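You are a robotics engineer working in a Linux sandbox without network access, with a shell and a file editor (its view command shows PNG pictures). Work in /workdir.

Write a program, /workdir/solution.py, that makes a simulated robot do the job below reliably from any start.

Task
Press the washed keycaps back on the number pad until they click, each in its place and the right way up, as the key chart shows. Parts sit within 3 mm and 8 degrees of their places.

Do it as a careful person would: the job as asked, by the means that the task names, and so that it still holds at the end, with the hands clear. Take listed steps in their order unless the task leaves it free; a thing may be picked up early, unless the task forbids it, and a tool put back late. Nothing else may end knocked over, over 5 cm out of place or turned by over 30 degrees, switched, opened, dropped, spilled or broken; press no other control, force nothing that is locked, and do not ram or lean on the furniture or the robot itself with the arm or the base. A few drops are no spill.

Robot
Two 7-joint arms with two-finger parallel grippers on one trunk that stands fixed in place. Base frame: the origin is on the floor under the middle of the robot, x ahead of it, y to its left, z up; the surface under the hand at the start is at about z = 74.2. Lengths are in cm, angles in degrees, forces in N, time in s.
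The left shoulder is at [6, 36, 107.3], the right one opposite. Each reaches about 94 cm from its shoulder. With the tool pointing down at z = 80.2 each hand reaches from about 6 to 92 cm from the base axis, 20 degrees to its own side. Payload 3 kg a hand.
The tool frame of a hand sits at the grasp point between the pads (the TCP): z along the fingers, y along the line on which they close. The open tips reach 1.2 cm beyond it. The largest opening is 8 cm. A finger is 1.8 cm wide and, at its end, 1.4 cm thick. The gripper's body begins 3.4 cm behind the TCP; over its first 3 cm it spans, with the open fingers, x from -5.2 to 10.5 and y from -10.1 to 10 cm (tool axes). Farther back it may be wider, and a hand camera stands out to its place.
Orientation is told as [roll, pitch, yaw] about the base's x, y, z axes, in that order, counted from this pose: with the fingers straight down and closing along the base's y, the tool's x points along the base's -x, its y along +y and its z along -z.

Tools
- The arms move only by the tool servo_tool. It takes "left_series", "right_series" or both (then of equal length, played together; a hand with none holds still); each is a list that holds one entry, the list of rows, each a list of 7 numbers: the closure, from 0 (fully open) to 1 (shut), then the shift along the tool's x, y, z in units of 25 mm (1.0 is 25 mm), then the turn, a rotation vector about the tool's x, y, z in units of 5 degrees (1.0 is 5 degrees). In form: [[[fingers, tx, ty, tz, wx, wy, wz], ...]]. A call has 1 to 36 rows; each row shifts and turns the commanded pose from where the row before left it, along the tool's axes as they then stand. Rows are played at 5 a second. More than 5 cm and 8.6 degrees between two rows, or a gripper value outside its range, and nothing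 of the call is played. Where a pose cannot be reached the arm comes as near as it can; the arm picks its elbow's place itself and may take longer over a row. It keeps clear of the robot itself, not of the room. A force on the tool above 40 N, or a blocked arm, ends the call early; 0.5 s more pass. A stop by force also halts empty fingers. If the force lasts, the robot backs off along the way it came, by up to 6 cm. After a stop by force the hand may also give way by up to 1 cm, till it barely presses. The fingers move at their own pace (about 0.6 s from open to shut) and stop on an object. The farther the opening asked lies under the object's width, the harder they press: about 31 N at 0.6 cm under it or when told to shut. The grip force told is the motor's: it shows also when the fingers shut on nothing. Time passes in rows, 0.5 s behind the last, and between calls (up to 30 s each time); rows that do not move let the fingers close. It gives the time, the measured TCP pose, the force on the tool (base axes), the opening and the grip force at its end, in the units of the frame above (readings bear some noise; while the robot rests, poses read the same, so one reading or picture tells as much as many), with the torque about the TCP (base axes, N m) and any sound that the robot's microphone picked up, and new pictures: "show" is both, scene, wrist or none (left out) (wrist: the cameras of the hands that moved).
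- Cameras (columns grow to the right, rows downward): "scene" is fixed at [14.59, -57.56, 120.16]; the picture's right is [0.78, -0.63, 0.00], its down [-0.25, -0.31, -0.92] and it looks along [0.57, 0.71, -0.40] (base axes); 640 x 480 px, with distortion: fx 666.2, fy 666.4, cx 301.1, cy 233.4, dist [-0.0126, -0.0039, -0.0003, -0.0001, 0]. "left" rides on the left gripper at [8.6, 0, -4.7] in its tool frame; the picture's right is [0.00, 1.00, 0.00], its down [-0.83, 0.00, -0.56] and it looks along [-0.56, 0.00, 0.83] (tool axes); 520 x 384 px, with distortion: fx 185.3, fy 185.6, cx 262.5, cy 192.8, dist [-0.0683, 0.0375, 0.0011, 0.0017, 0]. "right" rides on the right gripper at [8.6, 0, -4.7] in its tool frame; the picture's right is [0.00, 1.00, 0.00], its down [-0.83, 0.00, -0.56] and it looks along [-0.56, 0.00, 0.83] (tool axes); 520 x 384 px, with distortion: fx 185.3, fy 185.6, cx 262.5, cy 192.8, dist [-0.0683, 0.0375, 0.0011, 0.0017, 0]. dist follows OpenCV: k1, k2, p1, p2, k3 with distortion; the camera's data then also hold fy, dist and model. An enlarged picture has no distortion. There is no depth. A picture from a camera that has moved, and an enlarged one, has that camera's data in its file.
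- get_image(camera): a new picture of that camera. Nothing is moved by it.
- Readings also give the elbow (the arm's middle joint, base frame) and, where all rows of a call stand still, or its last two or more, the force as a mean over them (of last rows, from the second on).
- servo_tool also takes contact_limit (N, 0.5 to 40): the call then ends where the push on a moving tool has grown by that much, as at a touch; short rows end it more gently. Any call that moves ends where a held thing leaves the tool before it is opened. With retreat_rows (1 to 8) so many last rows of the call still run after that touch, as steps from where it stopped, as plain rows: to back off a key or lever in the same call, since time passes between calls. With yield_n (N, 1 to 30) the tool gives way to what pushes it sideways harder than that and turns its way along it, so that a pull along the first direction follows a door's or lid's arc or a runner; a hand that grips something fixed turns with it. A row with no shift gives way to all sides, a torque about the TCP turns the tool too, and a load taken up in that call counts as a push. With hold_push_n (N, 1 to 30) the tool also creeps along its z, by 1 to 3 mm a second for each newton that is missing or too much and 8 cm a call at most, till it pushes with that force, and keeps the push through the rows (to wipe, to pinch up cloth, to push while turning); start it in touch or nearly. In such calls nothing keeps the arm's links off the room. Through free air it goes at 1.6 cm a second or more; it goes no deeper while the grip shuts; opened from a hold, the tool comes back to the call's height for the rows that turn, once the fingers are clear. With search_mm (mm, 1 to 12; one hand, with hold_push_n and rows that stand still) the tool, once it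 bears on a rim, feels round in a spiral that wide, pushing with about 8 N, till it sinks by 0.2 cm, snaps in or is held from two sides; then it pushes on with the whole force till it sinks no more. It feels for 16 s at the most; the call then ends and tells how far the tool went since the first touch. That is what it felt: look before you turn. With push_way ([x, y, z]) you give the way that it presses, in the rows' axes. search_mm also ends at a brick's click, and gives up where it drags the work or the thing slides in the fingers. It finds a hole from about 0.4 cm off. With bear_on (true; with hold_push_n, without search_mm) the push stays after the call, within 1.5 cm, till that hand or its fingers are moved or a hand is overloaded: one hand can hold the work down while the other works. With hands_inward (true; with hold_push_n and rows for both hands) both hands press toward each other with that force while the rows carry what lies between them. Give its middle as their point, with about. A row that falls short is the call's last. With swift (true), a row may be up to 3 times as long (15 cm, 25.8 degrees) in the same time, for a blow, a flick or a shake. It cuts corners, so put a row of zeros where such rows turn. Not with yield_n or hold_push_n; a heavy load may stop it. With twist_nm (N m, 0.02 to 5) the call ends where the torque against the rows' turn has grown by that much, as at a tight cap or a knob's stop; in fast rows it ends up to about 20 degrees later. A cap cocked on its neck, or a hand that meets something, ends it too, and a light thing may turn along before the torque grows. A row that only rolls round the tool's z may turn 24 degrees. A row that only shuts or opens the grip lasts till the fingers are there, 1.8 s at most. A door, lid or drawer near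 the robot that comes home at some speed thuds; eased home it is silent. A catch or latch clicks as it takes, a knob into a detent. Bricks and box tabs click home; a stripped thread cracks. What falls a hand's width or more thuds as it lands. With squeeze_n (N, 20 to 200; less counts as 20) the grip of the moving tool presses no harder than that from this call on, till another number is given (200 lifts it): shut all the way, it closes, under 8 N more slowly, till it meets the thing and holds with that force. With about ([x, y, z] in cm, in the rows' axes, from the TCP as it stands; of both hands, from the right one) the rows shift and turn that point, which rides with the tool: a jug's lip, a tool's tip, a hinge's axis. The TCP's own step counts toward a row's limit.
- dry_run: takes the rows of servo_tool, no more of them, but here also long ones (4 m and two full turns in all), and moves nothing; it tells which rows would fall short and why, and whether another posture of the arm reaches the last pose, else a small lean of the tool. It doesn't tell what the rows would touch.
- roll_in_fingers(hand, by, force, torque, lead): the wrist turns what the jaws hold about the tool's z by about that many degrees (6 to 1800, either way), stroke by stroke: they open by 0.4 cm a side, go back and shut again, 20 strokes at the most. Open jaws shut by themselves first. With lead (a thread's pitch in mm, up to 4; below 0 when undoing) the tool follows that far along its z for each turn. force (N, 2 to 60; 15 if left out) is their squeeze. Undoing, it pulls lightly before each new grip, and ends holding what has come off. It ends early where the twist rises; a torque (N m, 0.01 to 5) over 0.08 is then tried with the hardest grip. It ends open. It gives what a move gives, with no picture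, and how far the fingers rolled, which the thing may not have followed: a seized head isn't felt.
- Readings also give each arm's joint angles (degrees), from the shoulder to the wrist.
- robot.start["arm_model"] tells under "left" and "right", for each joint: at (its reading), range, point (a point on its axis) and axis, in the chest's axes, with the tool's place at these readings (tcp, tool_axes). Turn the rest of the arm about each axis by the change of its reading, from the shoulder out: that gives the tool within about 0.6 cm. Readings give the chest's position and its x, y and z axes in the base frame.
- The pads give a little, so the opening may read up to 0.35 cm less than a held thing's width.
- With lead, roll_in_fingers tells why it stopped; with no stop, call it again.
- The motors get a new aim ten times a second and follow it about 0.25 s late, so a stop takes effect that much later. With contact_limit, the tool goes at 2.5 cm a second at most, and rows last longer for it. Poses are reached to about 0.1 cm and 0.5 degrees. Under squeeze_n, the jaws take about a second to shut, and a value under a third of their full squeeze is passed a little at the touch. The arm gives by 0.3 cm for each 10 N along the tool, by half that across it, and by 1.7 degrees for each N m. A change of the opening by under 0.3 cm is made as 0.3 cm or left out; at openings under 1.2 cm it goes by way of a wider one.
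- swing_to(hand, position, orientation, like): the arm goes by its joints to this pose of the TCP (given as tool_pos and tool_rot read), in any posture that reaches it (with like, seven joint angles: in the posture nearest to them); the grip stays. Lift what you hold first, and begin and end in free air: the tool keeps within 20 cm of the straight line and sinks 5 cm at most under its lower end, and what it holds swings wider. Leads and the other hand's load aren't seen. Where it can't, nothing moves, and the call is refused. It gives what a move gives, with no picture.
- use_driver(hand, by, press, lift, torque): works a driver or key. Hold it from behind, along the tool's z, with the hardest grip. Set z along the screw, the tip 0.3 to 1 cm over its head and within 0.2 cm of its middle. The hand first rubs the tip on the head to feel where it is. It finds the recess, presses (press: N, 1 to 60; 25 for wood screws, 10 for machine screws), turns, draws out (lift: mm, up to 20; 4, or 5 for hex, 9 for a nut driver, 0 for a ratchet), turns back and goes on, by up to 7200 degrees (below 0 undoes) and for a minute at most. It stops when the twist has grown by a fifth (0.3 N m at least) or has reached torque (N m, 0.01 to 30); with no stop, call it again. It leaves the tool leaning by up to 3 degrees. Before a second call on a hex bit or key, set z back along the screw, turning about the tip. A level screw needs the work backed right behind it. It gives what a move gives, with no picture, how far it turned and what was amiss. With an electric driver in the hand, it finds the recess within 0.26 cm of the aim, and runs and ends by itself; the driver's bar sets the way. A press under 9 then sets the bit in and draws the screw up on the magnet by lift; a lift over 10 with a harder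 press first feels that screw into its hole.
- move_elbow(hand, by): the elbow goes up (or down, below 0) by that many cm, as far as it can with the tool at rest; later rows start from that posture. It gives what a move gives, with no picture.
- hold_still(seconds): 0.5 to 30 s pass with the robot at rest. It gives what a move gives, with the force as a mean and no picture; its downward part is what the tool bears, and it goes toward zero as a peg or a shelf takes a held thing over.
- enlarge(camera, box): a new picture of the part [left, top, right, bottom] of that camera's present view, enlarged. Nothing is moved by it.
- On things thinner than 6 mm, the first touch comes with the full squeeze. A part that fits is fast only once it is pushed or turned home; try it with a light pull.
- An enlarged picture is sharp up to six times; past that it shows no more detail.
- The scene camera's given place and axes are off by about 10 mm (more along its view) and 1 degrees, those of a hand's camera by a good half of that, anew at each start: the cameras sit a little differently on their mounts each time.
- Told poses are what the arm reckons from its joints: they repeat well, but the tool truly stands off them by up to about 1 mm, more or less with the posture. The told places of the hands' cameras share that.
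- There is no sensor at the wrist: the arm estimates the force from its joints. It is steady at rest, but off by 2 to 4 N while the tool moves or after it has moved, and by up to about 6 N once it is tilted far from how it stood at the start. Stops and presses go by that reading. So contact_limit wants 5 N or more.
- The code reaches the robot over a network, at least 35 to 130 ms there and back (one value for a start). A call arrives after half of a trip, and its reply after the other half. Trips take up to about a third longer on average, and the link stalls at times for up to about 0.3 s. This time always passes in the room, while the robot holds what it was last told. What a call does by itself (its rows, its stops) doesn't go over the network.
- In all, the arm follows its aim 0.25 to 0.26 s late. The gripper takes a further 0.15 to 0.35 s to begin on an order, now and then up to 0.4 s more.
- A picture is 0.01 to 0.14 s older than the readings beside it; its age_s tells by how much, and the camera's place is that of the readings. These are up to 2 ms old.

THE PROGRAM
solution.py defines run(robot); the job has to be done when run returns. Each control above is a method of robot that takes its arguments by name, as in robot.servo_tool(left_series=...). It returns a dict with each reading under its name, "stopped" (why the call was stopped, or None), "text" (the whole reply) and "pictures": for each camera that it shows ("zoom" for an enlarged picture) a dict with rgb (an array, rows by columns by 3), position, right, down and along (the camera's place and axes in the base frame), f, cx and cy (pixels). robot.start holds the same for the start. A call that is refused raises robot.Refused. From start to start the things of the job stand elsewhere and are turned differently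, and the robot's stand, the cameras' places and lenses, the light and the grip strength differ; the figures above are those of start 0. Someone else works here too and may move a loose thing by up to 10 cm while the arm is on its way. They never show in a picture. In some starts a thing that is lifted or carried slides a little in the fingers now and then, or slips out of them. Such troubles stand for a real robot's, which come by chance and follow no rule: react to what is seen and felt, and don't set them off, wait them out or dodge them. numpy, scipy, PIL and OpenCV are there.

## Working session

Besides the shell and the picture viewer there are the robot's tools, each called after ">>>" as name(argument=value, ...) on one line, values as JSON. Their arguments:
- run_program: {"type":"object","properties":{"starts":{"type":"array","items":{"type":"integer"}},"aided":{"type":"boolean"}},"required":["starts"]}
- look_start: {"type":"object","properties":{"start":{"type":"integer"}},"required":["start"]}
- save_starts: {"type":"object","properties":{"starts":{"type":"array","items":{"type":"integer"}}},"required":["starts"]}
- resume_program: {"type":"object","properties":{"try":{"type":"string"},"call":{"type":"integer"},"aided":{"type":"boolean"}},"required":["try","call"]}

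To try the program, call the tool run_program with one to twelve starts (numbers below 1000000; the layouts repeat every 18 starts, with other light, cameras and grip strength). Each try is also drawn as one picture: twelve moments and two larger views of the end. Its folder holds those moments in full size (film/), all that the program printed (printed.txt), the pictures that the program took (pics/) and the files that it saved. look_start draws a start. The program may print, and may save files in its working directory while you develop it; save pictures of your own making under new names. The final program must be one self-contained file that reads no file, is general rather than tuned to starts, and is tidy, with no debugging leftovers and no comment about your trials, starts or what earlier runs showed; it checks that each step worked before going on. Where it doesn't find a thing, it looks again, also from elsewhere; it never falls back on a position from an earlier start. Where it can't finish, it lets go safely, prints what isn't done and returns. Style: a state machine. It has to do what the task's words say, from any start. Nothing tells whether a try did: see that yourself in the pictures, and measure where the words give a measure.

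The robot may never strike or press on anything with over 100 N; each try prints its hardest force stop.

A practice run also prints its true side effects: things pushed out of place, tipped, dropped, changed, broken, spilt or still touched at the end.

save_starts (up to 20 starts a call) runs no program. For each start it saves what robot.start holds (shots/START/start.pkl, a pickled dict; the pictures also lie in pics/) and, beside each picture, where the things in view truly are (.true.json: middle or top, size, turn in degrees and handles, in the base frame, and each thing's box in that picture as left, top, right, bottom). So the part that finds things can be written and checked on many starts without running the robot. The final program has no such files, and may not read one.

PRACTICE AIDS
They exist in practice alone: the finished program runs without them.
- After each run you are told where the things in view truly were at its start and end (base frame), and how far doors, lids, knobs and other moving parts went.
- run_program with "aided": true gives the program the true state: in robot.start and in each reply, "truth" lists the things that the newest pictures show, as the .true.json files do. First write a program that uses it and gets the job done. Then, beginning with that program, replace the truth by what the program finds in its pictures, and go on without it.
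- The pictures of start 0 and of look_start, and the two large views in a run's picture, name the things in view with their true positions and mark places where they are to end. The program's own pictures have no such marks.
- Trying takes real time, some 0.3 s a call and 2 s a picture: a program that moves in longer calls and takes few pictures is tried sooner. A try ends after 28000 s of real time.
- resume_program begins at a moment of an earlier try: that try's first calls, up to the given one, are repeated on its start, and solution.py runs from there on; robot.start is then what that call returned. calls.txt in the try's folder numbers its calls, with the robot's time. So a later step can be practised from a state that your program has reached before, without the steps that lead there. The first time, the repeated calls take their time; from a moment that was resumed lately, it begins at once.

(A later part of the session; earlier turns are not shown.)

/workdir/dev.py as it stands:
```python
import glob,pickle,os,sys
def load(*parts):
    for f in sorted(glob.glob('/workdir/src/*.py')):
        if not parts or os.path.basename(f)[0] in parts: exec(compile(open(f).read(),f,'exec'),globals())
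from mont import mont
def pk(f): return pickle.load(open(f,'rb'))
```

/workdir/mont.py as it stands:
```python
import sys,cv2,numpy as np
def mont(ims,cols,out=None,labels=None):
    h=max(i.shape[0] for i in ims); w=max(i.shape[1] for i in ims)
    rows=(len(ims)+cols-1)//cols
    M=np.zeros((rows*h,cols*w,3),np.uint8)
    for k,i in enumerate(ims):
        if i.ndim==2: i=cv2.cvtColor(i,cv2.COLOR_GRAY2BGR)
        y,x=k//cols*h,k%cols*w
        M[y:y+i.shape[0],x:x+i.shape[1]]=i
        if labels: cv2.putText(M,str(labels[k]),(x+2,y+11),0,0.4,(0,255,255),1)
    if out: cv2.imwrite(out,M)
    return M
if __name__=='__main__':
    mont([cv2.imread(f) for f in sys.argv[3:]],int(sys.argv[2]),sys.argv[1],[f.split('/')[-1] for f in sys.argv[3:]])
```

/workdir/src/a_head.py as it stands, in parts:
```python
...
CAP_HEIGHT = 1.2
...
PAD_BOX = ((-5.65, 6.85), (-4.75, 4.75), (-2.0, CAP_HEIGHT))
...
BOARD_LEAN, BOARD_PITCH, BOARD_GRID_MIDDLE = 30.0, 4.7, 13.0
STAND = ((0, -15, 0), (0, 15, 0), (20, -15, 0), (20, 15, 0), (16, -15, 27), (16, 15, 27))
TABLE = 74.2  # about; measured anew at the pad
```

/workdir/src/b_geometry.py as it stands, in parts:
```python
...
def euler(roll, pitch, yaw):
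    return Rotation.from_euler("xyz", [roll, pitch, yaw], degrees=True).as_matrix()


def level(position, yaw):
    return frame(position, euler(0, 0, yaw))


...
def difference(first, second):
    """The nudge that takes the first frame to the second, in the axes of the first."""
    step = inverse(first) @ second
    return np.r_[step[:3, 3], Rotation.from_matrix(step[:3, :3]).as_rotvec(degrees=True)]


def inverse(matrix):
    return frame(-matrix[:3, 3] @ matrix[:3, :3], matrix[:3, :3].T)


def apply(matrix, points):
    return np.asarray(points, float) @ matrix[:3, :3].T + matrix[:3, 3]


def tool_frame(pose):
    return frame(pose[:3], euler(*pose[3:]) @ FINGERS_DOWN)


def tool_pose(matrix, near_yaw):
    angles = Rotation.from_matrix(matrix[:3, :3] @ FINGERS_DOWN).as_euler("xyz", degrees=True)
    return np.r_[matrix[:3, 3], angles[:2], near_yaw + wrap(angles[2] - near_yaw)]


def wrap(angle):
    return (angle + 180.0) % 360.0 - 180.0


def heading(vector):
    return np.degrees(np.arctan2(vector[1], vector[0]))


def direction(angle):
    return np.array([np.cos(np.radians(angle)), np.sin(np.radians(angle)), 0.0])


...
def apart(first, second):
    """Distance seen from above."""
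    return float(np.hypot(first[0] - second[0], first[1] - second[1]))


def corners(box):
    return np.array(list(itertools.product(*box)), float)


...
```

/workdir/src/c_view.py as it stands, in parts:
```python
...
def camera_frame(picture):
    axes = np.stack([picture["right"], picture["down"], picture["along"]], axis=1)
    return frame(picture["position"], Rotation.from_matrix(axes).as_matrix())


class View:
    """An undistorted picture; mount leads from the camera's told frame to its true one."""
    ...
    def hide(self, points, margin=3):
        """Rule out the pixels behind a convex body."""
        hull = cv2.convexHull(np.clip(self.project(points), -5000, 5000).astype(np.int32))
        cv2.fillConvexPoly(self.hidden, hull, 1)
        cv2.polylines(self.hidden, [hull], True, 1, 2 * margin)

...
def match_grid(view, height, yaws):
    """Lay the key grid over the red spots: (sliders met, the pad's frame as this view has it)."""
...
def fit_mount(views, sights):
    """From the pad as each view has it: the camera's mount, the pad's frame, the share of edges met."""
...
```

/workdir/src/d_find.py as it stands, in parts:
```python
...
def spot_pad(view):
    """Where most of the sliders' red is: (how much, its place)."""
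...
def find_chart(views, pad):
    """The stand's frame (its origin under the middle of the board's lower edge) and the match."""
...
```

View /workdir/v/a.png

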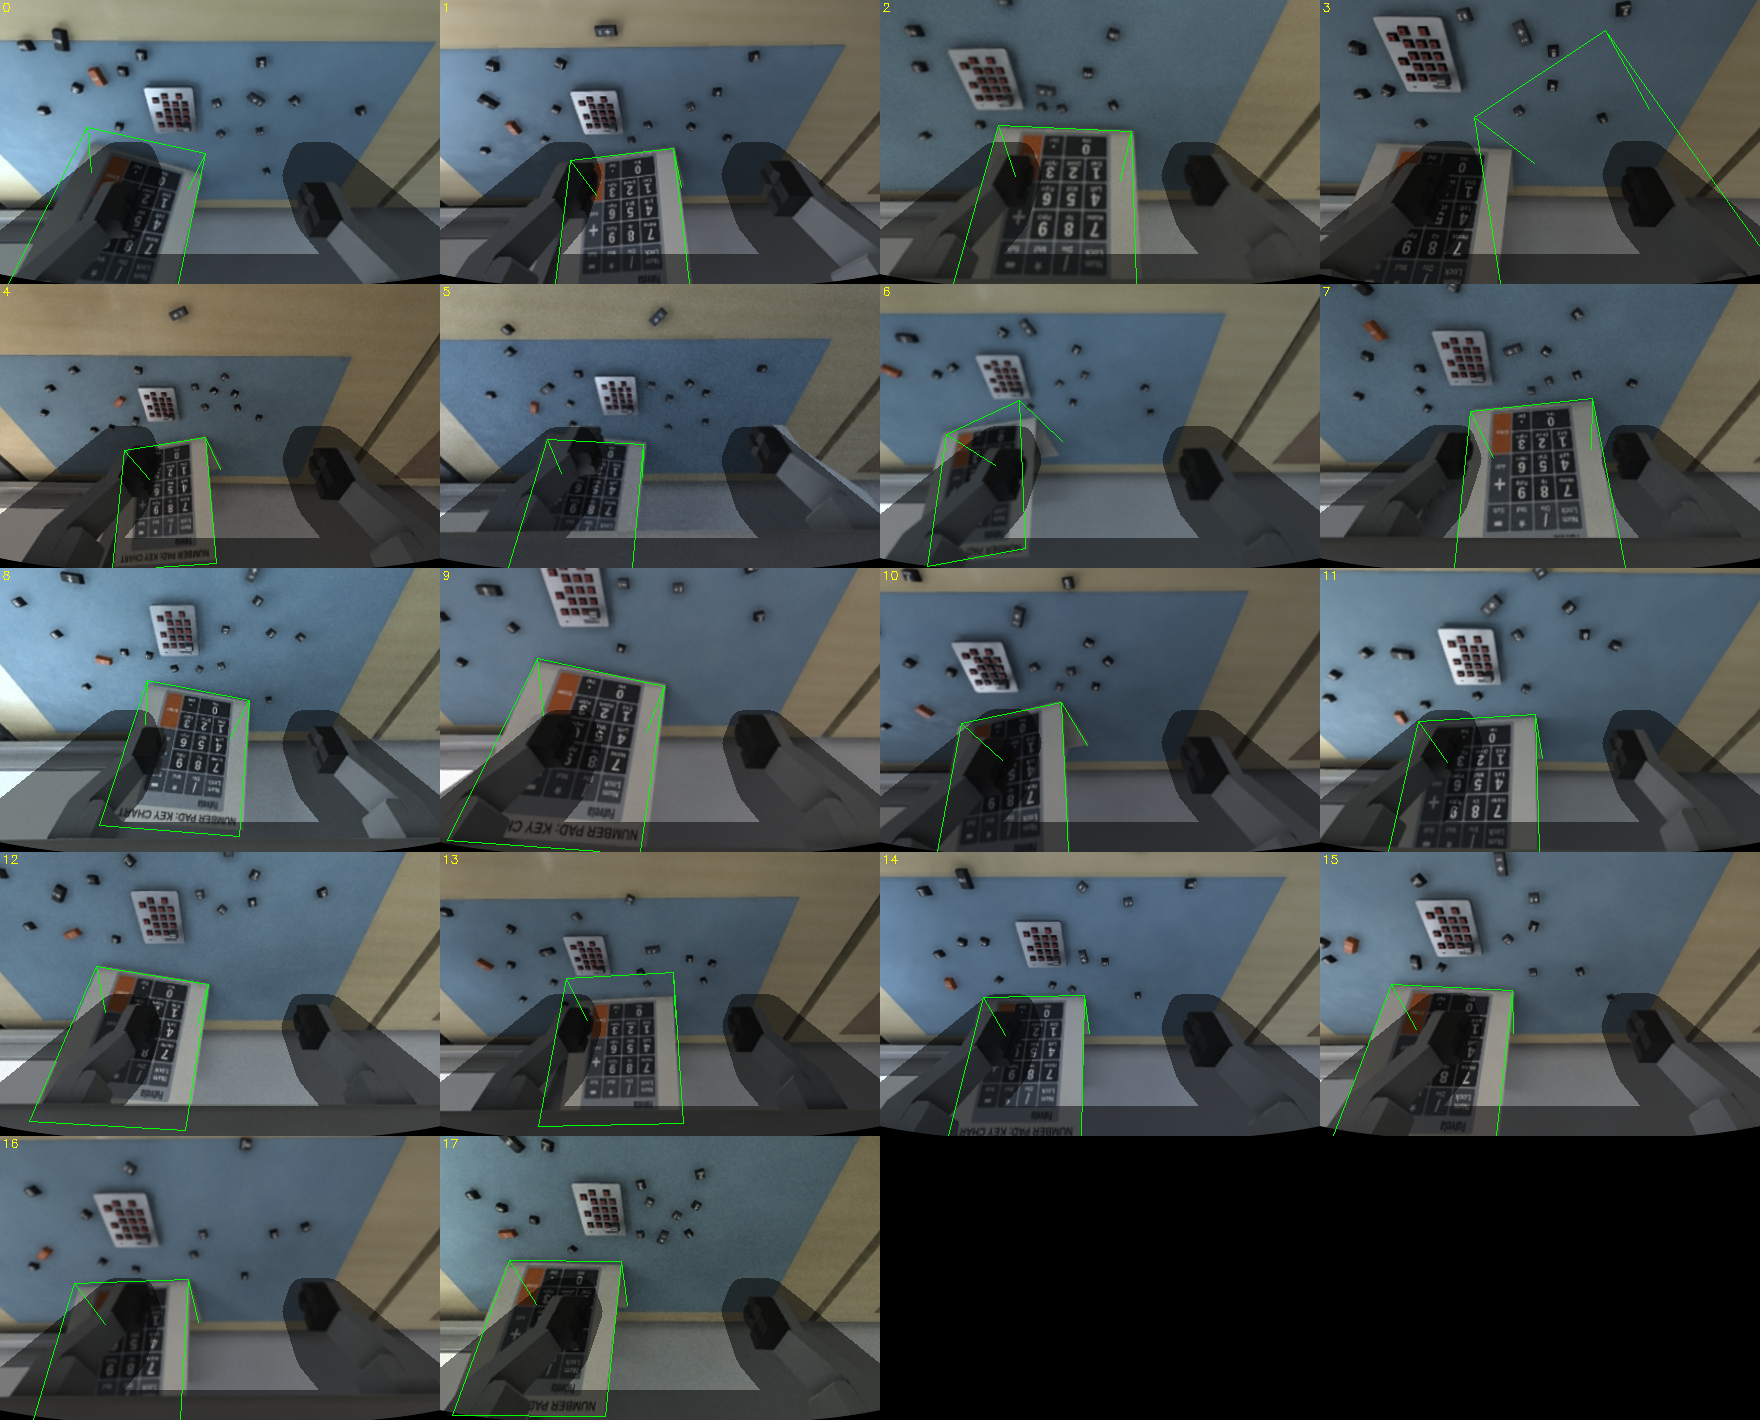

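```bash
cd /workdir && grep -rh -A3 "dry" runs/003_start0/printed.txt | head -20 | cut -c1-400; python3 - <<'E'
import pickle
for L in range(0,18,3):
    s=pickle.load(open(f'shots/{L}/start.pkl','rb')); print([(s['pictures'][h]['f'],s['pictures'][h]['cx'],s['pictures'][h]['cy']) for h in('left','right','scene')])
E
cat runs/009_start0/solution.py | sed -n '/^def run/,$p'
```

```text
[(185.3, 262.5, 192.8), (185.3, 262.5, 192.8), (666.2, 301.1, 233.4)]
[(185.3, 262.5, 192.8), (185.3, 262.5, 192.8), (668.0, 301.1, 233.4)]
[(185.3, 262.5, 192.8), (185.3, 262.5, 192.8), (533.8, 301.1, 233.4)]
[(185.3, 262.5, 192.8), (185.3, 262.5, 192.8), (668.0, 301.1, 233.4)]
[(185.3, 262.5, 192.8), (185.3, 262.5, 192.8), (668.0, 301.1, 233.4)]
[(185.3, 262.5, 192.8), (185.3, 262.5, 192.8), (610.7, 301.1, 233.4)]
def run(robot):
    x=Y(robot); C=np.array([67.9,2.97,76.])
    x.mv('left',[50,30,100],[0,0,0],quiet=True)
    x.mv('right',[55,-10,100],[0,0,0],quiet=True); x.img('right','chartR0'); 
    x.zoom('right',[160,190,420,383],'chartR1')
    for h,other,sg in (('right','left',-1),('left','right',1)):
        x.mv(other,[45,-40*sg,105],[0,0,0],quiet=True)
        x.mv(h,[62,2.2,90],[0,0,0],quiet=True)
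        for k,(yaw,d,z,pitch) in enumerate([(0,3,83,0),(0,-2,85,0),(0,5,80.5,0),(80,0,84,0),(80,3,81,0),(-80,0,84,0),(-80,3,81,0),(0,-2,84,20),(0,3,83,-15)]):
            a=np.radians(yaw)
            x.mv(h,[C[0]-d*np.cos(a),C[1]-d*np.sin(a),z],[0,pitch,yaw],hold=2,quiet=True)
            x.zoom(h,boxfor(campose(x,h),cube(C,6.5,5,1)),f'pad_{h}_{k}')
        x.mv(h,[62,2.2,86],[0,0,0],quiet=True)
        for key,t in x.T.items():
            c=np.array(t['centre'])
            if (c[1]>5)!=(h=='left'): continue
            yaws=[0,-80*sg,60*sg]
            if key in('eight',): yaws=[0,-40,40]
            if key in('seven',): yaws=[0,-60,-100]
            if key in('slash',): yaws=[0,60,80]
            for k,(yaw,d,z) in enumerate([(yaws[0],-3,80),(yaws[0],0,77.5),(yaws[1],0,80),(yaws[1],-6,80),(yaws[2],-6,80),(yaws[2],0,78)]):
                a=np.radians(yaw)
                if key=='eight': d=max(d,0)
                if key=='seven': d=max(d,-3)
                p=np.array([c[0]-d*np.cos(a),c[1]-d*np.sin(a),z])
                if np.linalg.norm(p[:2]-C[:2])<12: p[2]=max(z,79.8)
                if k==0: x.mv(h,[*x.cmd[h][0][:2],82],rpy(x.cmd[h][1]),quiet=True); x.mv(h,[*p[:2],82],[0,0,yaw],quiet=True)
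                x.mv(h,p,[0,0,yaw],hold=2,quiet=True,g=0)
                cp=campose(x,h)
                if h=='left': cp['position']=cp['position']+.05*cp['right']-.9*cp['down']+.47*cp['along']
                s=1.4 if max(t['size'])<2 else 2.2
                b=boxfor(cp,cube(c,s,s,.6),4 if h=='left' else 14); x.zoom(h,b,f'cap_{key}_{k}')
        x.mv(h,[*x.cmd[h][0][:2],84],rpy(x.cmd[h][1]),quiet=True)
    h='left'
    x.mv(h,[62,12,84],[0,0,0],g=1); x.mv(h,[62,12,77],[0,0,0]); x.hand(h,'fingers')
    x.mv(h,[62,12,75],[0,0,0],step=.1,contact_limit=5)
    x.mv(h,[62,12,76],[0,0,0]); x.mv(h,[66,12,76],[0,0,0])
    print('push pad'); x.side(C,'push0')
    x.mv(h,[66,8.4,76],[0,0,0],step=.2,contact_limit=15); x.side(C,'push1')
    x.mv(h,[66,12,76],[0,0,0]); x.mv(h,[66,12,86],[0,0,0])
```

```bash
cd /workdir && cat > src/f_arm.py <<'E'


# ---------------------------------------------------------------- the arms

def shell(box, spacing=2.6):
    """Points on the faces of a box."""
    axes = [np.linspace(low, high, int(np.ceil((high - low) / spacing)) + 1) for low, high in box]
    points = np.array(list(itertools.product(*axes)))
    return points[np.isclose(points[..., None], np.array(box)).any(axis=(1, 2))]


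def finger_shape(side, opening):
    """A finger's corners in the tool's axes; side is 1 or -1."""
    sections = ((TIP, FINGER_HALF, 0.0, FINGER_THICK), (-1.0, 1.0, 0.0, 1.6), (-3.4, 1.2, 1.0, 2.8))
    return np.array([[edge * half, side * (opening / 2 + y), z]
                     for z, half, inner, outer in sections for edge in (-1, 1) for y in (inner, outer)])


HAND_BODY = np.vstack([shell(box) for box in HAND_BOXES])


class Arm:
    """One arm with its hand and camera. Moves are reckoned from the measured pose."""

    def __init__(self, robot, side):
        self.robot, self.side = robot, side
        self.outward = 1 if side == "left" else -1
        self.readings = robot.start
        model = robot.start["arm_model"][side]
        self.shoulder = np.add(robot.start["chest position"], model["point"][0])
        self.wrist_range = model["range"][6]
        self.lens = robot.start["pictures"][side]
        self.camera = inverse(self.tool) @ camera_frame(self.lens)
        self.mount = np.eye(4)
        self.closure = 0.0
        self.last_yaw = 0.0

    @property
    def tool(self):
        return tool_frame(np.r_[self.readings[self.side + "_tool_pos"], self.readings[self.side + "_tool_rot"]])

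    @property
    def pose(self):
        return tool_pose(self.tool, self.last_yaw)

    @property
    def opening(self):
        return self.readings[self.side + "_opening"]

    @property
    def force(self):
        return np.array(self.readings[self.side + "_ft_force"])

    def spare_reach(self, pose):
        """The cm left before the arm is stretched; below zero also where the wrist can't turn so far."""
        tool = tool_frame(pose)
        axis = tool[:3, 2]
        inward = self.shoulder - (tool[:3, 3] - WRIST_TO_TCP * axis)
        across = inward - (inward @ axis) * axis
        stretch = np.hypot(np.linalg.norm(across) - WRIST_OFFSET, inward @ axis)
        nominal = pose[5] - heading(pose[:3] - self.shoulder)
        turn = nominal + wrap(np.degrees(np.arctan2(across @ tool[:3, 1], across @ tool[:3, 0])) - nominal)
        low, high = self.wrist_range
        return min(ARM_LENGTH - stretch, (turn - low - 4) / 3, (high - 4 - turn) / 3)

    def poses_for(self, tool):
        """The poses of a tool frame with the wrist wound either way."""
        pose = tool_pose(tool, np.mean(self.wrist_range) + heading(tool[:3, 3] - self.shoulder))
        return pose

    def move(self, *poses, opening=None, step=4.0, rest=0, **options):
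        """Go through these poses, then stand for some rows; returns why it stopped, or None."""
        if opening is not None:
            self.closure = float(np.clip(1 - opening / FULL_OPENING, 0, 1))
        track = [self.pose]
        for pose in poses:
            track += steps_between(track[-1], pose, step, min(8.0, 4.0 * step))
        track += track[-1:] * rest
        frames = [tool_frame(pose) for pose in track]
        rows = [[self.closure, *(difference(*pair) / ROW_UNITS).tolist()] for pair in zip(frames, frames[1:])]
        for first in range(0, len(rows), MOST_ROWS):
            self.readings = self.robot.servo_tool(**{self.side + "_series": [rows[first:first + MOST_ROWS]]},
                                                  **options)
            self.last_yaw = track[min(first + MOST_ROWS, len(rows))][5]
            if self.readings["stopped"]:
                return self.readings["stopped"]
        return None

    def look(self, points=None):
        """An enlarged picture of these points (of all in view, if none), with the fingers ruled out."""
        size = np.array(self.lens["rgb"].shape[1::-1])
        low, high = np.zeros(2), size - 1
        if points is not None:
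            pixels = View(self.lens, np.eye(4)).pixels(inverse(self.tool @ self.camera @ self.mount), points)
            middle = (pixels.min(axis=0) + pixels.max(axis=0)) / 2
            half = (size - 1) / 2 * np.clip((np.ptp(pixels, axis=0) / size).max(), 1 / MOST_ZOOM, 1)
            middle = np.clip(middle, half, size - 1 - half)
            low, high = middle - half, middle + half
        box = [int(round(edge)) for edge in (*low, *high)]
        view = View(self.robot.enlarge(camera=self.side, box=box)["pictures"]["zoom"], self.mount)
        for side in (-1, 1):
            view.hide(apply(view.told @ inverse(self.camera), finger_shape(side, self.opening)))
        return view

    def viewpoint(self, target, distance, angle, pitch, yaw):
        """The pose that has the target this far from the camera and this many degrees off the tool's z."""
        sight = distance * np.array([-np.sin(np.radians(angle)), 0, np.cos(np.radians(angle))])
        offset = euler(0, pitch, yaw) @ FINGERS_DOWN @ (self.camera[:3, 3] + sight)
        return np.r_[target - offset, 0, pitch, yaw]


def steps_between(first, second, step, turn):
    change = np.asarray(second, float) - first
    count = int(np.ceil(max(np.linalg.norm(change[:3]) / step, np.abs(change[3:]).sum() / turn, 1)))
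    return [first + change * (k + 1) / count for k in range(count)]


def raised(pose, by):
    return pose + np.array([0, 0, by, 0, 0, 0])


class Room:
    """The table, the pad and the chart's stand, and ways between them."""

    def __init__(self):
        self.table = TABLE
        self.pad = None
        self.stand = None

    def clearance(self, pose):
        """The least gap between the hand's body and the things around."""
        points = apply(tool_frame(pose), HAND_BODY)
        gaps = [points[:, 2].min() - self.table - CAP_HEIGHT]
        if self.pad is not None:
            box = np.array(PAD_BOX)
            gaps.append((np.abs(apply(inverse(self.pad), points) - box.mean(axis=1))
                         - np.ptp(box, axis=1) / 2).max(axis=1).min())
        if self.stand is not None:
            gaps.append(self.off_stand(np.vstack([points, pose[:3]])).min())
        return min(gaps)

    def off_stand(self, points):
        ahead, left, up = apply(inverse(self.stand), points).T
        lean = np.radians(BOARD_LEAN)
        (_, _, _), (depth, half, height) = np.min(STAND, axis=0), np.max(STAND, axis=0)
        return np.max([up * np.sin(lean) - ahead * np.cos(lean), np.abs(left) - half,
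                       ahead - depth, up - height], axis=0)

    def allows(self, arm, *poses):
        return all(arm.spare_reach(pose) > SPARE_REACH and self.clearance(pose) > SPARE_GAP for pose in poses)

    def route(self, arm, start, goal):
        """Waypoints that pass over the caps and the pad and keep off the stand, or None."""
        cruise = self.table + CRUISE_HEIGHT
        ends = [raised(pose, max(cruise - pose[2], 0)) for pose in (start, goal)]
        for pull, lift in ((0, 0), (5, 1), (10, 3), (16, 3), (24, 6)):
            inner = [raised(pose, lift) - np.r_[pull * direction(heading(pose[:3] - arm.shoulder)), 0, 0, 0]
                     for pose in ends]
            way = [ends[0], *(inner if pull else []), ends[1]]
            track = [pose for pair in zip(way, way[1:]) for pose in steps_between(*pair, 2.0, 8.0)]
            reach = min(SPARE_REACH, arm.spare_reach(ends[0])) - 0.3
            gap = min(SPARE_GAP, self.clearance(ends[0])) - 0.1
            if all(arm.spare_reach(pose) > reach and self.clearance(pose) > gap for pose in track):
                way = [start, *way, goal]
                return [pose for before, pose in zip(way, way[1:]) if not np.allclose(before, pose)]
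        return None
E
cat >> src/a_head.py <<'E'

# The robot, in the tool's axes.
TIP, FINGER_HALF, FINGER_THICK, FULL_OPENING = 1.2, 0.9, 1.4, 8.0
HAND_BOXES = (((-3.3, 3.3), (-10.3, 10.3), (-11.0, -3.4)),  # gripper
              ((3.3, 10.8), (-2.2, 2.2), (-9.0, -3.0)),  # camera
              ((-5.0, 5.0), (-5.0, 5.0), (-26.0, -11.0)))  # wrist
ARM_LENGTH, WRIST_OFFSET, WRIST_TO_TCP = 71.9, 8.8, 20.7
ROW_UNITS = np.array([2.5, 2.5, 2.5, 5.0, 5.0, 5.0])
MOST_ROWS, MOST_ZOOM = 36, 6
SPARE_REACH, SPARE_GAP = 0.7, 0.6
CRUISE_HEIGHT = 6.3  # of the TCP over the table
E
cat > chk1.py <<'E'
import dev; dev.load('a','b','c','d','f'); from dev import *
import glob
class R: start=pk('shots/0/start.pkl')
for f in sorted(glob.glob('runs/009_start0/pad_*.pkl')):
    p=pk(f); a=Arm(R,p['hand']); a.readings=p['read']; po=a.pose
    tool=tool_frame(po); axis=tool[:3,2]; inward=a.shoulder-(tool[:3,3]-20.7*axis); ac=inward-(inward@axis)*axis
    print(p['hand'],po.round(0),round(a.spare_reach(po),1),round(np.degrees(np.arctan2(ac@tool[:3,1],ac@tool[:3,0]))),round(po[5]-heading(po[:3]-a.shoulder)),p['read'][p['hand']+'_joint angles'])
E
python3 chk1.py
```

```text
left [65.  3. 83.  0.  0.  0.] 13.0 29 29 [24.4, 40.1, 5.5, 97.2, -5.2, 43.0, 32.4]
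left [70.  3. 85.  0.  0.  0.] 8.7 27 27 [23.2, 45.4, 5.3, 84.1, -4.8, 50.8, 29.9]
left [63.  3. 80.  0.  0.  0.] 14.6 30 30 [25.2, 40.3, 5.3, 101.5, -5.5, 38.5, 33.5]
left [68.  3. 84.  0.  0. 80.] 2.4 108 108 [36.5, 43.6, -10.2, 89.7, 9.5, 47.6, 102.5]
left [67.  0. 81.  0.  0. 80.] 1.6 110 110 [38.1, 48.4, -9.4, 85.9, 9.7, 46.5, 104.8]
left [ 68.   3.  84.   0.   0. -80.] 10.6 -52 -52 [11.9, 45.1, 19.6, 89.5, -18.7, 48.5, -41.5]
left [ 67.   6.  81.   0.   0. -80.] 12.1 -54 -54 [9.8, 45.3, 18.7, 94.1, -19.5, 43.7, -42.5]
left [70.  3. 84. -0. 20. -0.] 2.0 26 27 [20.7, 61.4, 8.2, 54.4, 1.4, 82.4, 25.2]
left [ 65.   3.  83.  -0. -15.  -0.] 17.3 33 29 [32.7, 36.6, -3.4, 108.0, -13.9, 22.8, 42.3]
right [65.  3. 83.  0.  0.  0.] 10.0 -34 -34 [24.0, 45.5, 11.6, 88.1, -11.2, 47.5, 39.7]
right [70.  3. 85.  0.  0.  0.] 5.9 -31 -31 [23.6, 51.6, 11.1, 73.6, -10.5, 55.8, 36.4]
right [63.  3. 81.  0. -0.  0.] 11.4 -34 -34 [25.0, 45.4, 11.0, 92.5, -11.4, 43.2, 41.1]
right [68.  3. 84.  0.  0. 80.] 7.5 48 48 [13.9, 51.8, 24.8, 79.0, -23.8, 54.6, -35.6]
right [67.  0. 81.  0.  0. 80.] 9.2 49 49 [11.4, 51.1, 23.9, 85.0, -24.6, 49.3, -36.2]
right [ 68.   3.  84.   0.   0. -80.] 7.5 -112 -112 [35.1, 48.5, -3.8, 80.0, 3.7, 51.6, 110.5]
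right [ 67.   6.  81.   0.   0. -80.] 6.2 -115 -115 [36.9, 54.0, -3.5, 74.7, 3.7, 51.3, 112.7]
right [70.  3. 84. -1. 19. -4.] 0.0 -34 -36 [25.1, 74.9, 12.2, 30.3, -1.8, 91.4, 34.1]
right [ 65.   3.  83.  -1. -16.  -4.] 13.9 -43 -37 [35.6, 41.3, -1.1, 98.9, -20.1, 29.1, 55.2]
```

```bash
cd /workdir && python3 - <<'E'
s=open('src/f_arm.py').read()
s=s.replace('''        self.wrist_range = model["range"][6]
''','''        self.wrist_range = np.sort(np.multiply(model["range"][6], self.outward))
''')
s=s.replace('''    def poses_for(self, tool):
        """The poses of a tool frame with the wrist wound either way."""
        pose = tool_pose(tool, np.mean(self.wrist_range) + heading(tool[:3, 3] - self.shoulder))
        return pose
''','''    def pose_for(self, tool):
        """The pose of a tool frame, with the yaw inside the wrist's range if it can be."""
        return tool_pose(tool, self.wrist_range.mean() + heading(tool[:3, 3] - self.shoulder))
''')
open('src/f_arm.py','w').write(s)
E
cat > exp_common.py <<'E'


import pickle
np.set_printoptions(suppress=True,linewidth=200,precision=3)
class Tap:
    """Development wrapper that keeps each enlarged picture."""
    def __init__(s,robot): s.r=robot; s.start=robot.start; s.Refused=robot.Refused; s.n=0; s.tag=''; s.last=robot.start; s.truth={}; s.upd(robot.start); s.extra={}
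    def upd(s,r):
        for t in r.get('truth') or []: s.truth[t['name'].split()[0]]=t
    def __getattr__(s,name):
        def call(**k):
            r=getattr(s.r,name)(**k); s.upd(r)
            if name=='enlarge':
                d=dict(r['pictures']['zoom']); d.update(hand=k['camera'],truth=r.get('truth'),read={a:b for a,b in s.last.items() if a not in('pictures','truth','arm_model')},**s.extra)
                pickle.dump(d,open(f'{s.n:03d}_{s.tag}.pkl','wb')); s.n+=1
            elif 'clock' in r and 'left_tool_pos' in r: s.last=r
            return r
        return call
def go(room,arm,goal,**k):
    way=room.route(arm,arm.pose,goal)
    if way is None: print('no route',arm.pose,goal); return False
    st=arm.move(*way,rest=2,**k)
    e=difference(tool_frame(goal),arm.tool)
    if st or np.abs(e[:3]).max()>.2 or np.abs(e[3:]).max()>1: print('   off',arm.side,goal,e,st,round(arm.spare_reach(goal),1),arm.readings[arm.side+'_joint angles'])
    return True
def park(arm): return np.array([42,48*arm.outward,100,0,0,0.])
def box_around(c,h): return np.asarray(c)+corners([(-h,h),(-h,h),(-.6,.6)])
def setup(R):
    room=Room(); A=[Arm(R,'left'),Arm(R,'right')]
    for a in A: a.move(park(a))
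    a=A[1]; go(room,a,np.array([50,-5,97,0,-25,0.])); R.tag='wide'; w=a.look(); amt,p=spot_pad(w); print(amt,p)
    v=a.look(box_around(p,7)); n,pad=match_grid(v,p[2],np.arange(-45,46,3)); print(n,pad[:3,3],heading(pad[:,0]))
    room.pad=level(pad[:3,3],heading(pad[:,0])); room.stand,q=find_chart([w],room.pad); print('chart',room.stand[:3,3],heading(room.stand[:,0]),q)
    go(room,a,park(a))
    for a in sorted(A,key=lambda a:apart(a.shoulder,p)):
        V=[];S=[]; az=heading(p-a.shoulder); R.tag='pad'
        for dist,ang,pitch,yaw in((16,34,0,0),(14,5,0,0),(15,25,0,75),(13,45,0,75),(14,20,20,0),(15,25,0,-75),(13,45,0,-75),(14,30,-20,0),(22,40,-25,0)):
            po=a.viewpoint(room.pad[:3,3],dist,ang,pitch,yaw+az/2)
            if not room.allows(a,po) or not go(room,a,po): continue
            v=a.look(apply(room.pad,corners([(-5.5,5.5),(-4.5,4.5),(0,0)]))); n,s=match_grid(v,p[2],heading(room.pad[:,0])+np.arange(-6,7,3))
            print(n,end=' ')
            if n>=8: V.append(v); S.append(s)
        if len(V)>=2:
            a.mount,pad,q=fit_mount(V,S); print(a.side,difference(np.eye(4),a.mount),pad[:3,3],heading(pad[:,0]),q); a.pad=pad
            if len(V)>=5: room.pad=pad; room.table=pad[2,3]-SLIDER_HEIGHT
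        go(room,a,np.array([50,5*a.outward,97,0,-25,0.])); R.tag='wide'; R.extra={'mount':a.mount}; w=a.look(); R.extra={}
        room.stand,q=find_chart([w],room.pad); print('chart',room.stand[:3,3],heading(room.stand[:,0]),q)
        go(room,a,park(a))
    pickle.dump({a.side:(a.mount,a.pad) for a in A},open('mounts.pkl','wb'))
    return room,A
E
cat > mk.sh <<'E'
# usage: mk.sh experiment.py  -> solution.py
cat src/[a-f]_*.py exp_common.py $1 > solution.py && python3 -c "import ast;ast.parse(open('solution.py').read())"
E
cat > e1.py <<'E'
def run(robot):
    R=Tap(robot); room,A=setup(R)
    for a in A:
        R.extra={'mount':a.mount}
        for x in (50,74):
            go(room,a,np.array([x,22*a.outward,96,0,0,0.])); R.tag='sweep'; a.look()
        T=dict(R.truth)
        if a.side=='left': T['numlock']={'centre':apply(a.pad,SLOT['numlock']+[0,0,.6]),'size':[1.8]}
        for key,t in T.items():
            c=np.array(t['centre'])
            if key!='numlock' and (c[1]>5)!=(a.side=='left'): continue
            n=0
            for dist,ang,yaw in((11,5,0),(11,40,0),(11,25,80),(10.5,45,80),(11,25,-80),(10.5,45,-80),(11,25,-170*a.outward),(14,40,20),(14,40,-20),(17,45,0)):
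                po=a.viewpoint(c,dist,ang,0,yaw)
                if n>=5 or not room.allows(a,po) or po[2]<c[2]+2 or not go(room,a,po): continue
                R.tag='cap_'+key; a.look(box_around(c,1.5 if max(t['size'])<2 else 2.3)); n+=1
        go(room,a,park(a))
    r=robot.dry_run(left_series=[[[0,-20,0,0,0,0,0],[0,-20,0,0,0,0,0]]]); print({k:v for k,v in r.items() if k!='pictures'})
    r=robot.dry_run(left_series=[[[0,-2,0,0,0,0,0]]]); print({k:v for k,v in r.items() if k!='pictures'})
E
sh mk.sh e1.py
```

```text
(no output)
```

>>> run_program(starts=[12], aided=true)

```text
start 12: the program ran to its end; ended at 352 s after 224 calls; force stops 0; side effects: none; picture: runs/010_start12/film.png
truly, at the start (base frame, cm): slash keycap middle [66.6, 16.8, 74.8], turned 138.0 degrees; star keycap middle [63.2, 12.2, 74.8], turned 98.0 degrees; minus keycap middle [50.4, 7.2, 74.6], turned -114.0 degrees; seven keycap middle [56.7, -0.6, 74.8], turned 129.0 degrees; eight keycap middle [64.9, 23.2, 74.8], turned -78.0 degrees; nine keycap middle [58.9, -26.6, 74.8], turned 82.0 degrees; plus keycap middle [54.2, 17.9, 74.8], turned 93.0 degrees; four keycap middle [62.9, 37.4, 74.8], turned 117.0 degrees; five keycap middle [47.7, 24.5, 74.6], turned -145.0 degrees; six keycap middle [70.5, -27.6, 74.8], turned 102.0 degrees; one keycap middle [74.1, -8.8, 74.8], turned 72.0 degrees; two keycap middle [59.4, 23.2, 74.8], turned -113.0 degrees; three keycap middle [48.9, -11.8, 74.6], turned 79.0 degrees; enter keycap middle [72.6, -18.6, 74.8], turned -158.0 degrees; zero keycap middle [62.9, -17.0, 74.8], turned 141.0 degrees; point keycap middle [60.2, -8.9, 74.8], turned 172.0 degrees
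truly, at the end (base frame, cm): slash keycap middle [66.6, 16.8, 74.8], turned 138.0 degrees; star keycap middle [63.2, 12.2, 74.8], turned 98.0 degrees; minus keycap middle [50.4, 7.2, 74.6], turned -114.0 degrees; seven keycap middle [56.7, -0.6, 74.8], turned 129.0 degrees; eight keycap middle [64.9, 23.2, 74.8], turned -78.0 degrees; nine keycap middle [66.6, -29.5, 74.8], turned 90.0 degrees; plus keycap middle [54.2, 17.9, 74.8], turned 93.0 degrees; four keycap middle [62.9, 37.4, 74.8], turned 117.0 degrees; five keycap middle [47.7, 24.5, 74.6], turned -145.0 degrees; six keycap middle [70.5, -27.6, 74.8], turned 102.0 degrees; one keycap middle [74.1, -8.8, 74.8], turned 72.0 degrees; two keycap middle [59.4, 23.2, 74.8], turned -113.0 degrees; three keycap middle [48.9, -11.8, 74.6], turned 79.0 degrees; enter keycap middle [72.6, -18.6, 74.8], turned -158.0 degrees; zero keycap middle [62.9, -17.0, 74.8], turned 141.0 degrees; point keycap middle [60.2, -8.9, 74.8], turned 172.0 degrees
4]}, {'name': 'zero keycap', 'centre': [62.9, -17.0, 74.8], 'size': [3.7, 1.8, 1.2], 'yaw': 141.0, 'tilt': 0, 'foot_top_z': [74.2, 75.4]}, {'name': 'point keycap', 'centre': [60.2, -8.9, 74.8], 'size': [1.8, 1.8, 1.2], 'yaw': 172.0, 'tilt': 0, 'foot_top_z': [74.2, 75.4]}]}
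{'stopped': None, 'text': 'every row is in reach', 'every row is in reach': '', 'truth': [{'name': 'slash keycap', 'centre': [66.6, 16.8, 74.8], 'size': [1.8, 1.8, 1.2], 'yaw': 138.0, 'tilt': 0, 'foot_top_z': [74.2, 75.4]}, {'name': 'star keycap', 'centre': [63.2, 12.2, 74.8], 'size': [1.8, 1.8, 1.2], 'yaw': 98.0, 'tilt': 0, 'foot_top_z': [74.2, 75.4]}, {'name': 'minus keycap', 'centre': [50.4, 7.2, 74.6], 'size': [1.8, 1.8, 1.2], 'yaw': -114.0, 'tilt': 0, 'foot_top_z': [74.0, 75.2]}, {'name': 'seven keycap', 'centre': [56.7, -0.6, 74.8], 'size': [1.8, 1.8, 1.2], 'yaw': 129.0, 'tilt': 0, 'foot_top_z': [74.2, 75.4]}, {'name': 'eight keycap', 'centre': [64.9, 23.2, 74.8], 'size': [1.8, 1.8, 1.2], 'yaw': -78.0, 'tilt': 0, 'foot_top_z': [74.2, 75.4]}, {'name': 'nine keycap', 'centre': [66.6, -29.5, 74.8], 'size': [1.8, 1.8, 1.2], 'yaw': 90.0, 'tilt': 0, 'foot_top_z': [74.2, 75.4]}, {'name': 'plus keycap', 'centre': [54.2, 17.9, 74.8], 'size': [1.8, 3.7, 1.2], 'yaw': 93.0, 'tilt': 0, 'foot_top_z': [74.2, 75.4]}, {'name': 'four keycap', 'centre': [62.9, 37.4, 74.8], 'size': [1.8, 1.8, 1.2], 'yaw': 117.0, 'tilt': 0, 'foot_top_z': [74.2, 75.4]}, {'name': 'five keycap', 'centre': [47.7, 24.5, 74.6], 'size': [1.8, 1.8, 1.2], 'yaw': -145.0, 'tilt': 0, 'foot_top_z': [74.0, 75.2]}, {'name': 'six keycap', 'centre': [70.5, -27.6, 74.8], 'size': [1.8, 1.8, 1.2], 'yaw': 102.0, 'tilt': 0, 'foot_top_z': [74.2, 75.4]}, {'name': 'one keycap', 'centre': [74.1, -8.8, 74.8], 'size': [1.8, 1.8, 1.2], 'yaw': 72.0, 'tilt': 0, 'foot_top_z': [74.2, 75.4]}, {'name': 'two keycap', 'centre': [59.4, 23.2, 74.8], 'size': [1.8, 1.8, 1.2], 'yaw': -113.0, 'tilt': 0, 'foot_top_z': [74.2, 75.4]}, {'name': 'three keycap', 'centre': [48.9, -11.8, 74.6], 'size': [1.8, 1.8, 1.2], 'yaw': 79.0, 'tilt': 0, 'foot_top_z':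 [74.0, 75.2]}, {'name': 'enter keycap', 'centre': [72.6, -18.6, 74.8], 'size': [1.8, 3.7, 1.2], 'yaw': -158.0, 'tilt': 0, 'foot_top_z': [74.2, 75.4]}, {'name': 'zero keycap', 'centre': [62.9, -17.0, 74.8], 'size': [3.7, 1.8, 1.2], 'yaw': 141.0, 'tilt': 0, 'foot_top_z': [74.2, 75.4]}, {'name': 'point keycap', 'centre': [60.2, -8.9, 74.8], 'size': [1.8, 1.8, 1.2], 'yaw': 172.0, 'tilt': 0, 'foot_top_z': [74.2, 75.4]}]}
```

```bash
cd /workdir; cut -c1-330 runs/010_start12/printed.txt; python3 - <<'E'
import dev,glob; from dev import *
fs=sorted(glob.glob('runs/010_start12/*_wide.pkl')+glob.glob('runs/010_start12/*_sweep.pkl')); print(fs)
mont([pk(f)['rgb'][...,::-1] for f in fs],3,'v/a.png',[f[-13:] for f in fs])
E
```

```text
0.1002289429306984 [69.5   3.5  76.22]
16 [68.677  3.018 76.647] -0.15542427045938156
chart [87.727 -1.732 74.2  ] -13.000000000000002 0.7985845174374608
   off right [ 42. -48. 100.   0.   0.   0.] [-0.02 -0.03  0.24 -0.2   0.   -0.1 ] None 39.8 [-9.1, -24.0, -9.7, 154.8, -4.9, 49.0, -14.8]
16 16 16 16 16 16 16 16 left [-0.199  0.064 -1.08   0.271 -0.293  0.274] [67.872  2.957 76.287] -0.12891845247660688 0.9963724304715841
chart [86.022 -1.743 74.2  ] -13.999999999999998 0.7890287632362786
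16 16 16 16 16 16 12 right [ 0.016 -0.902 -0.468 -0.424  0.081 -0.251] [67.879  3.049 76.299] 0.13109826809065867 1.0
chart [86.629 -1.701 74.2  ] -12.0 0.8049197888622511
{'stopped': None, 'text': 'left hand would fall short: row 1, 2 (row 1: the arm is stretched; short by 7.3 cm and 0.0 degrees; no clear posture reaches the last pose from here)', 'left hand would fall short': 'row 1, 2 (row 1: the arm is stretched; short by 7.3 cm and 0.0 degrees; no clear posture reaches the last pose from here
{'stopped': None, 'text': 'every row is in reach', 'every row is in reach': '', 'truth': [{'name': 'slash keycap', 'centre': [66.6, 16.8, 74.8], 'size': [1.8, 1.8, 1.2], 'yaw': 138.0, 'tilt': 0, 'foot_top_z': [74.2, 75.4]}, {'name': 'star keycap', 'centre': [63.2, 12.2, 74.8], 'size': [1.8, 1.8, 1.2], 'yaw': 98.0, 'tilt': 0, 'fo
['runs/010_start12/000_wide.pkl', 'runs/010_start12/001_wide.pkl', 'runs/010_start12/010_wide.pkl', 'runs/010_start12/018_wide.pkl', 'runs/010_start12/019_sweep.pkl', 'runs/010_start12/020_sweep.pkl', 'runs/010_start12/066_sweep.pkl', 'runs/010_start12/067_sweep.pkl']
```

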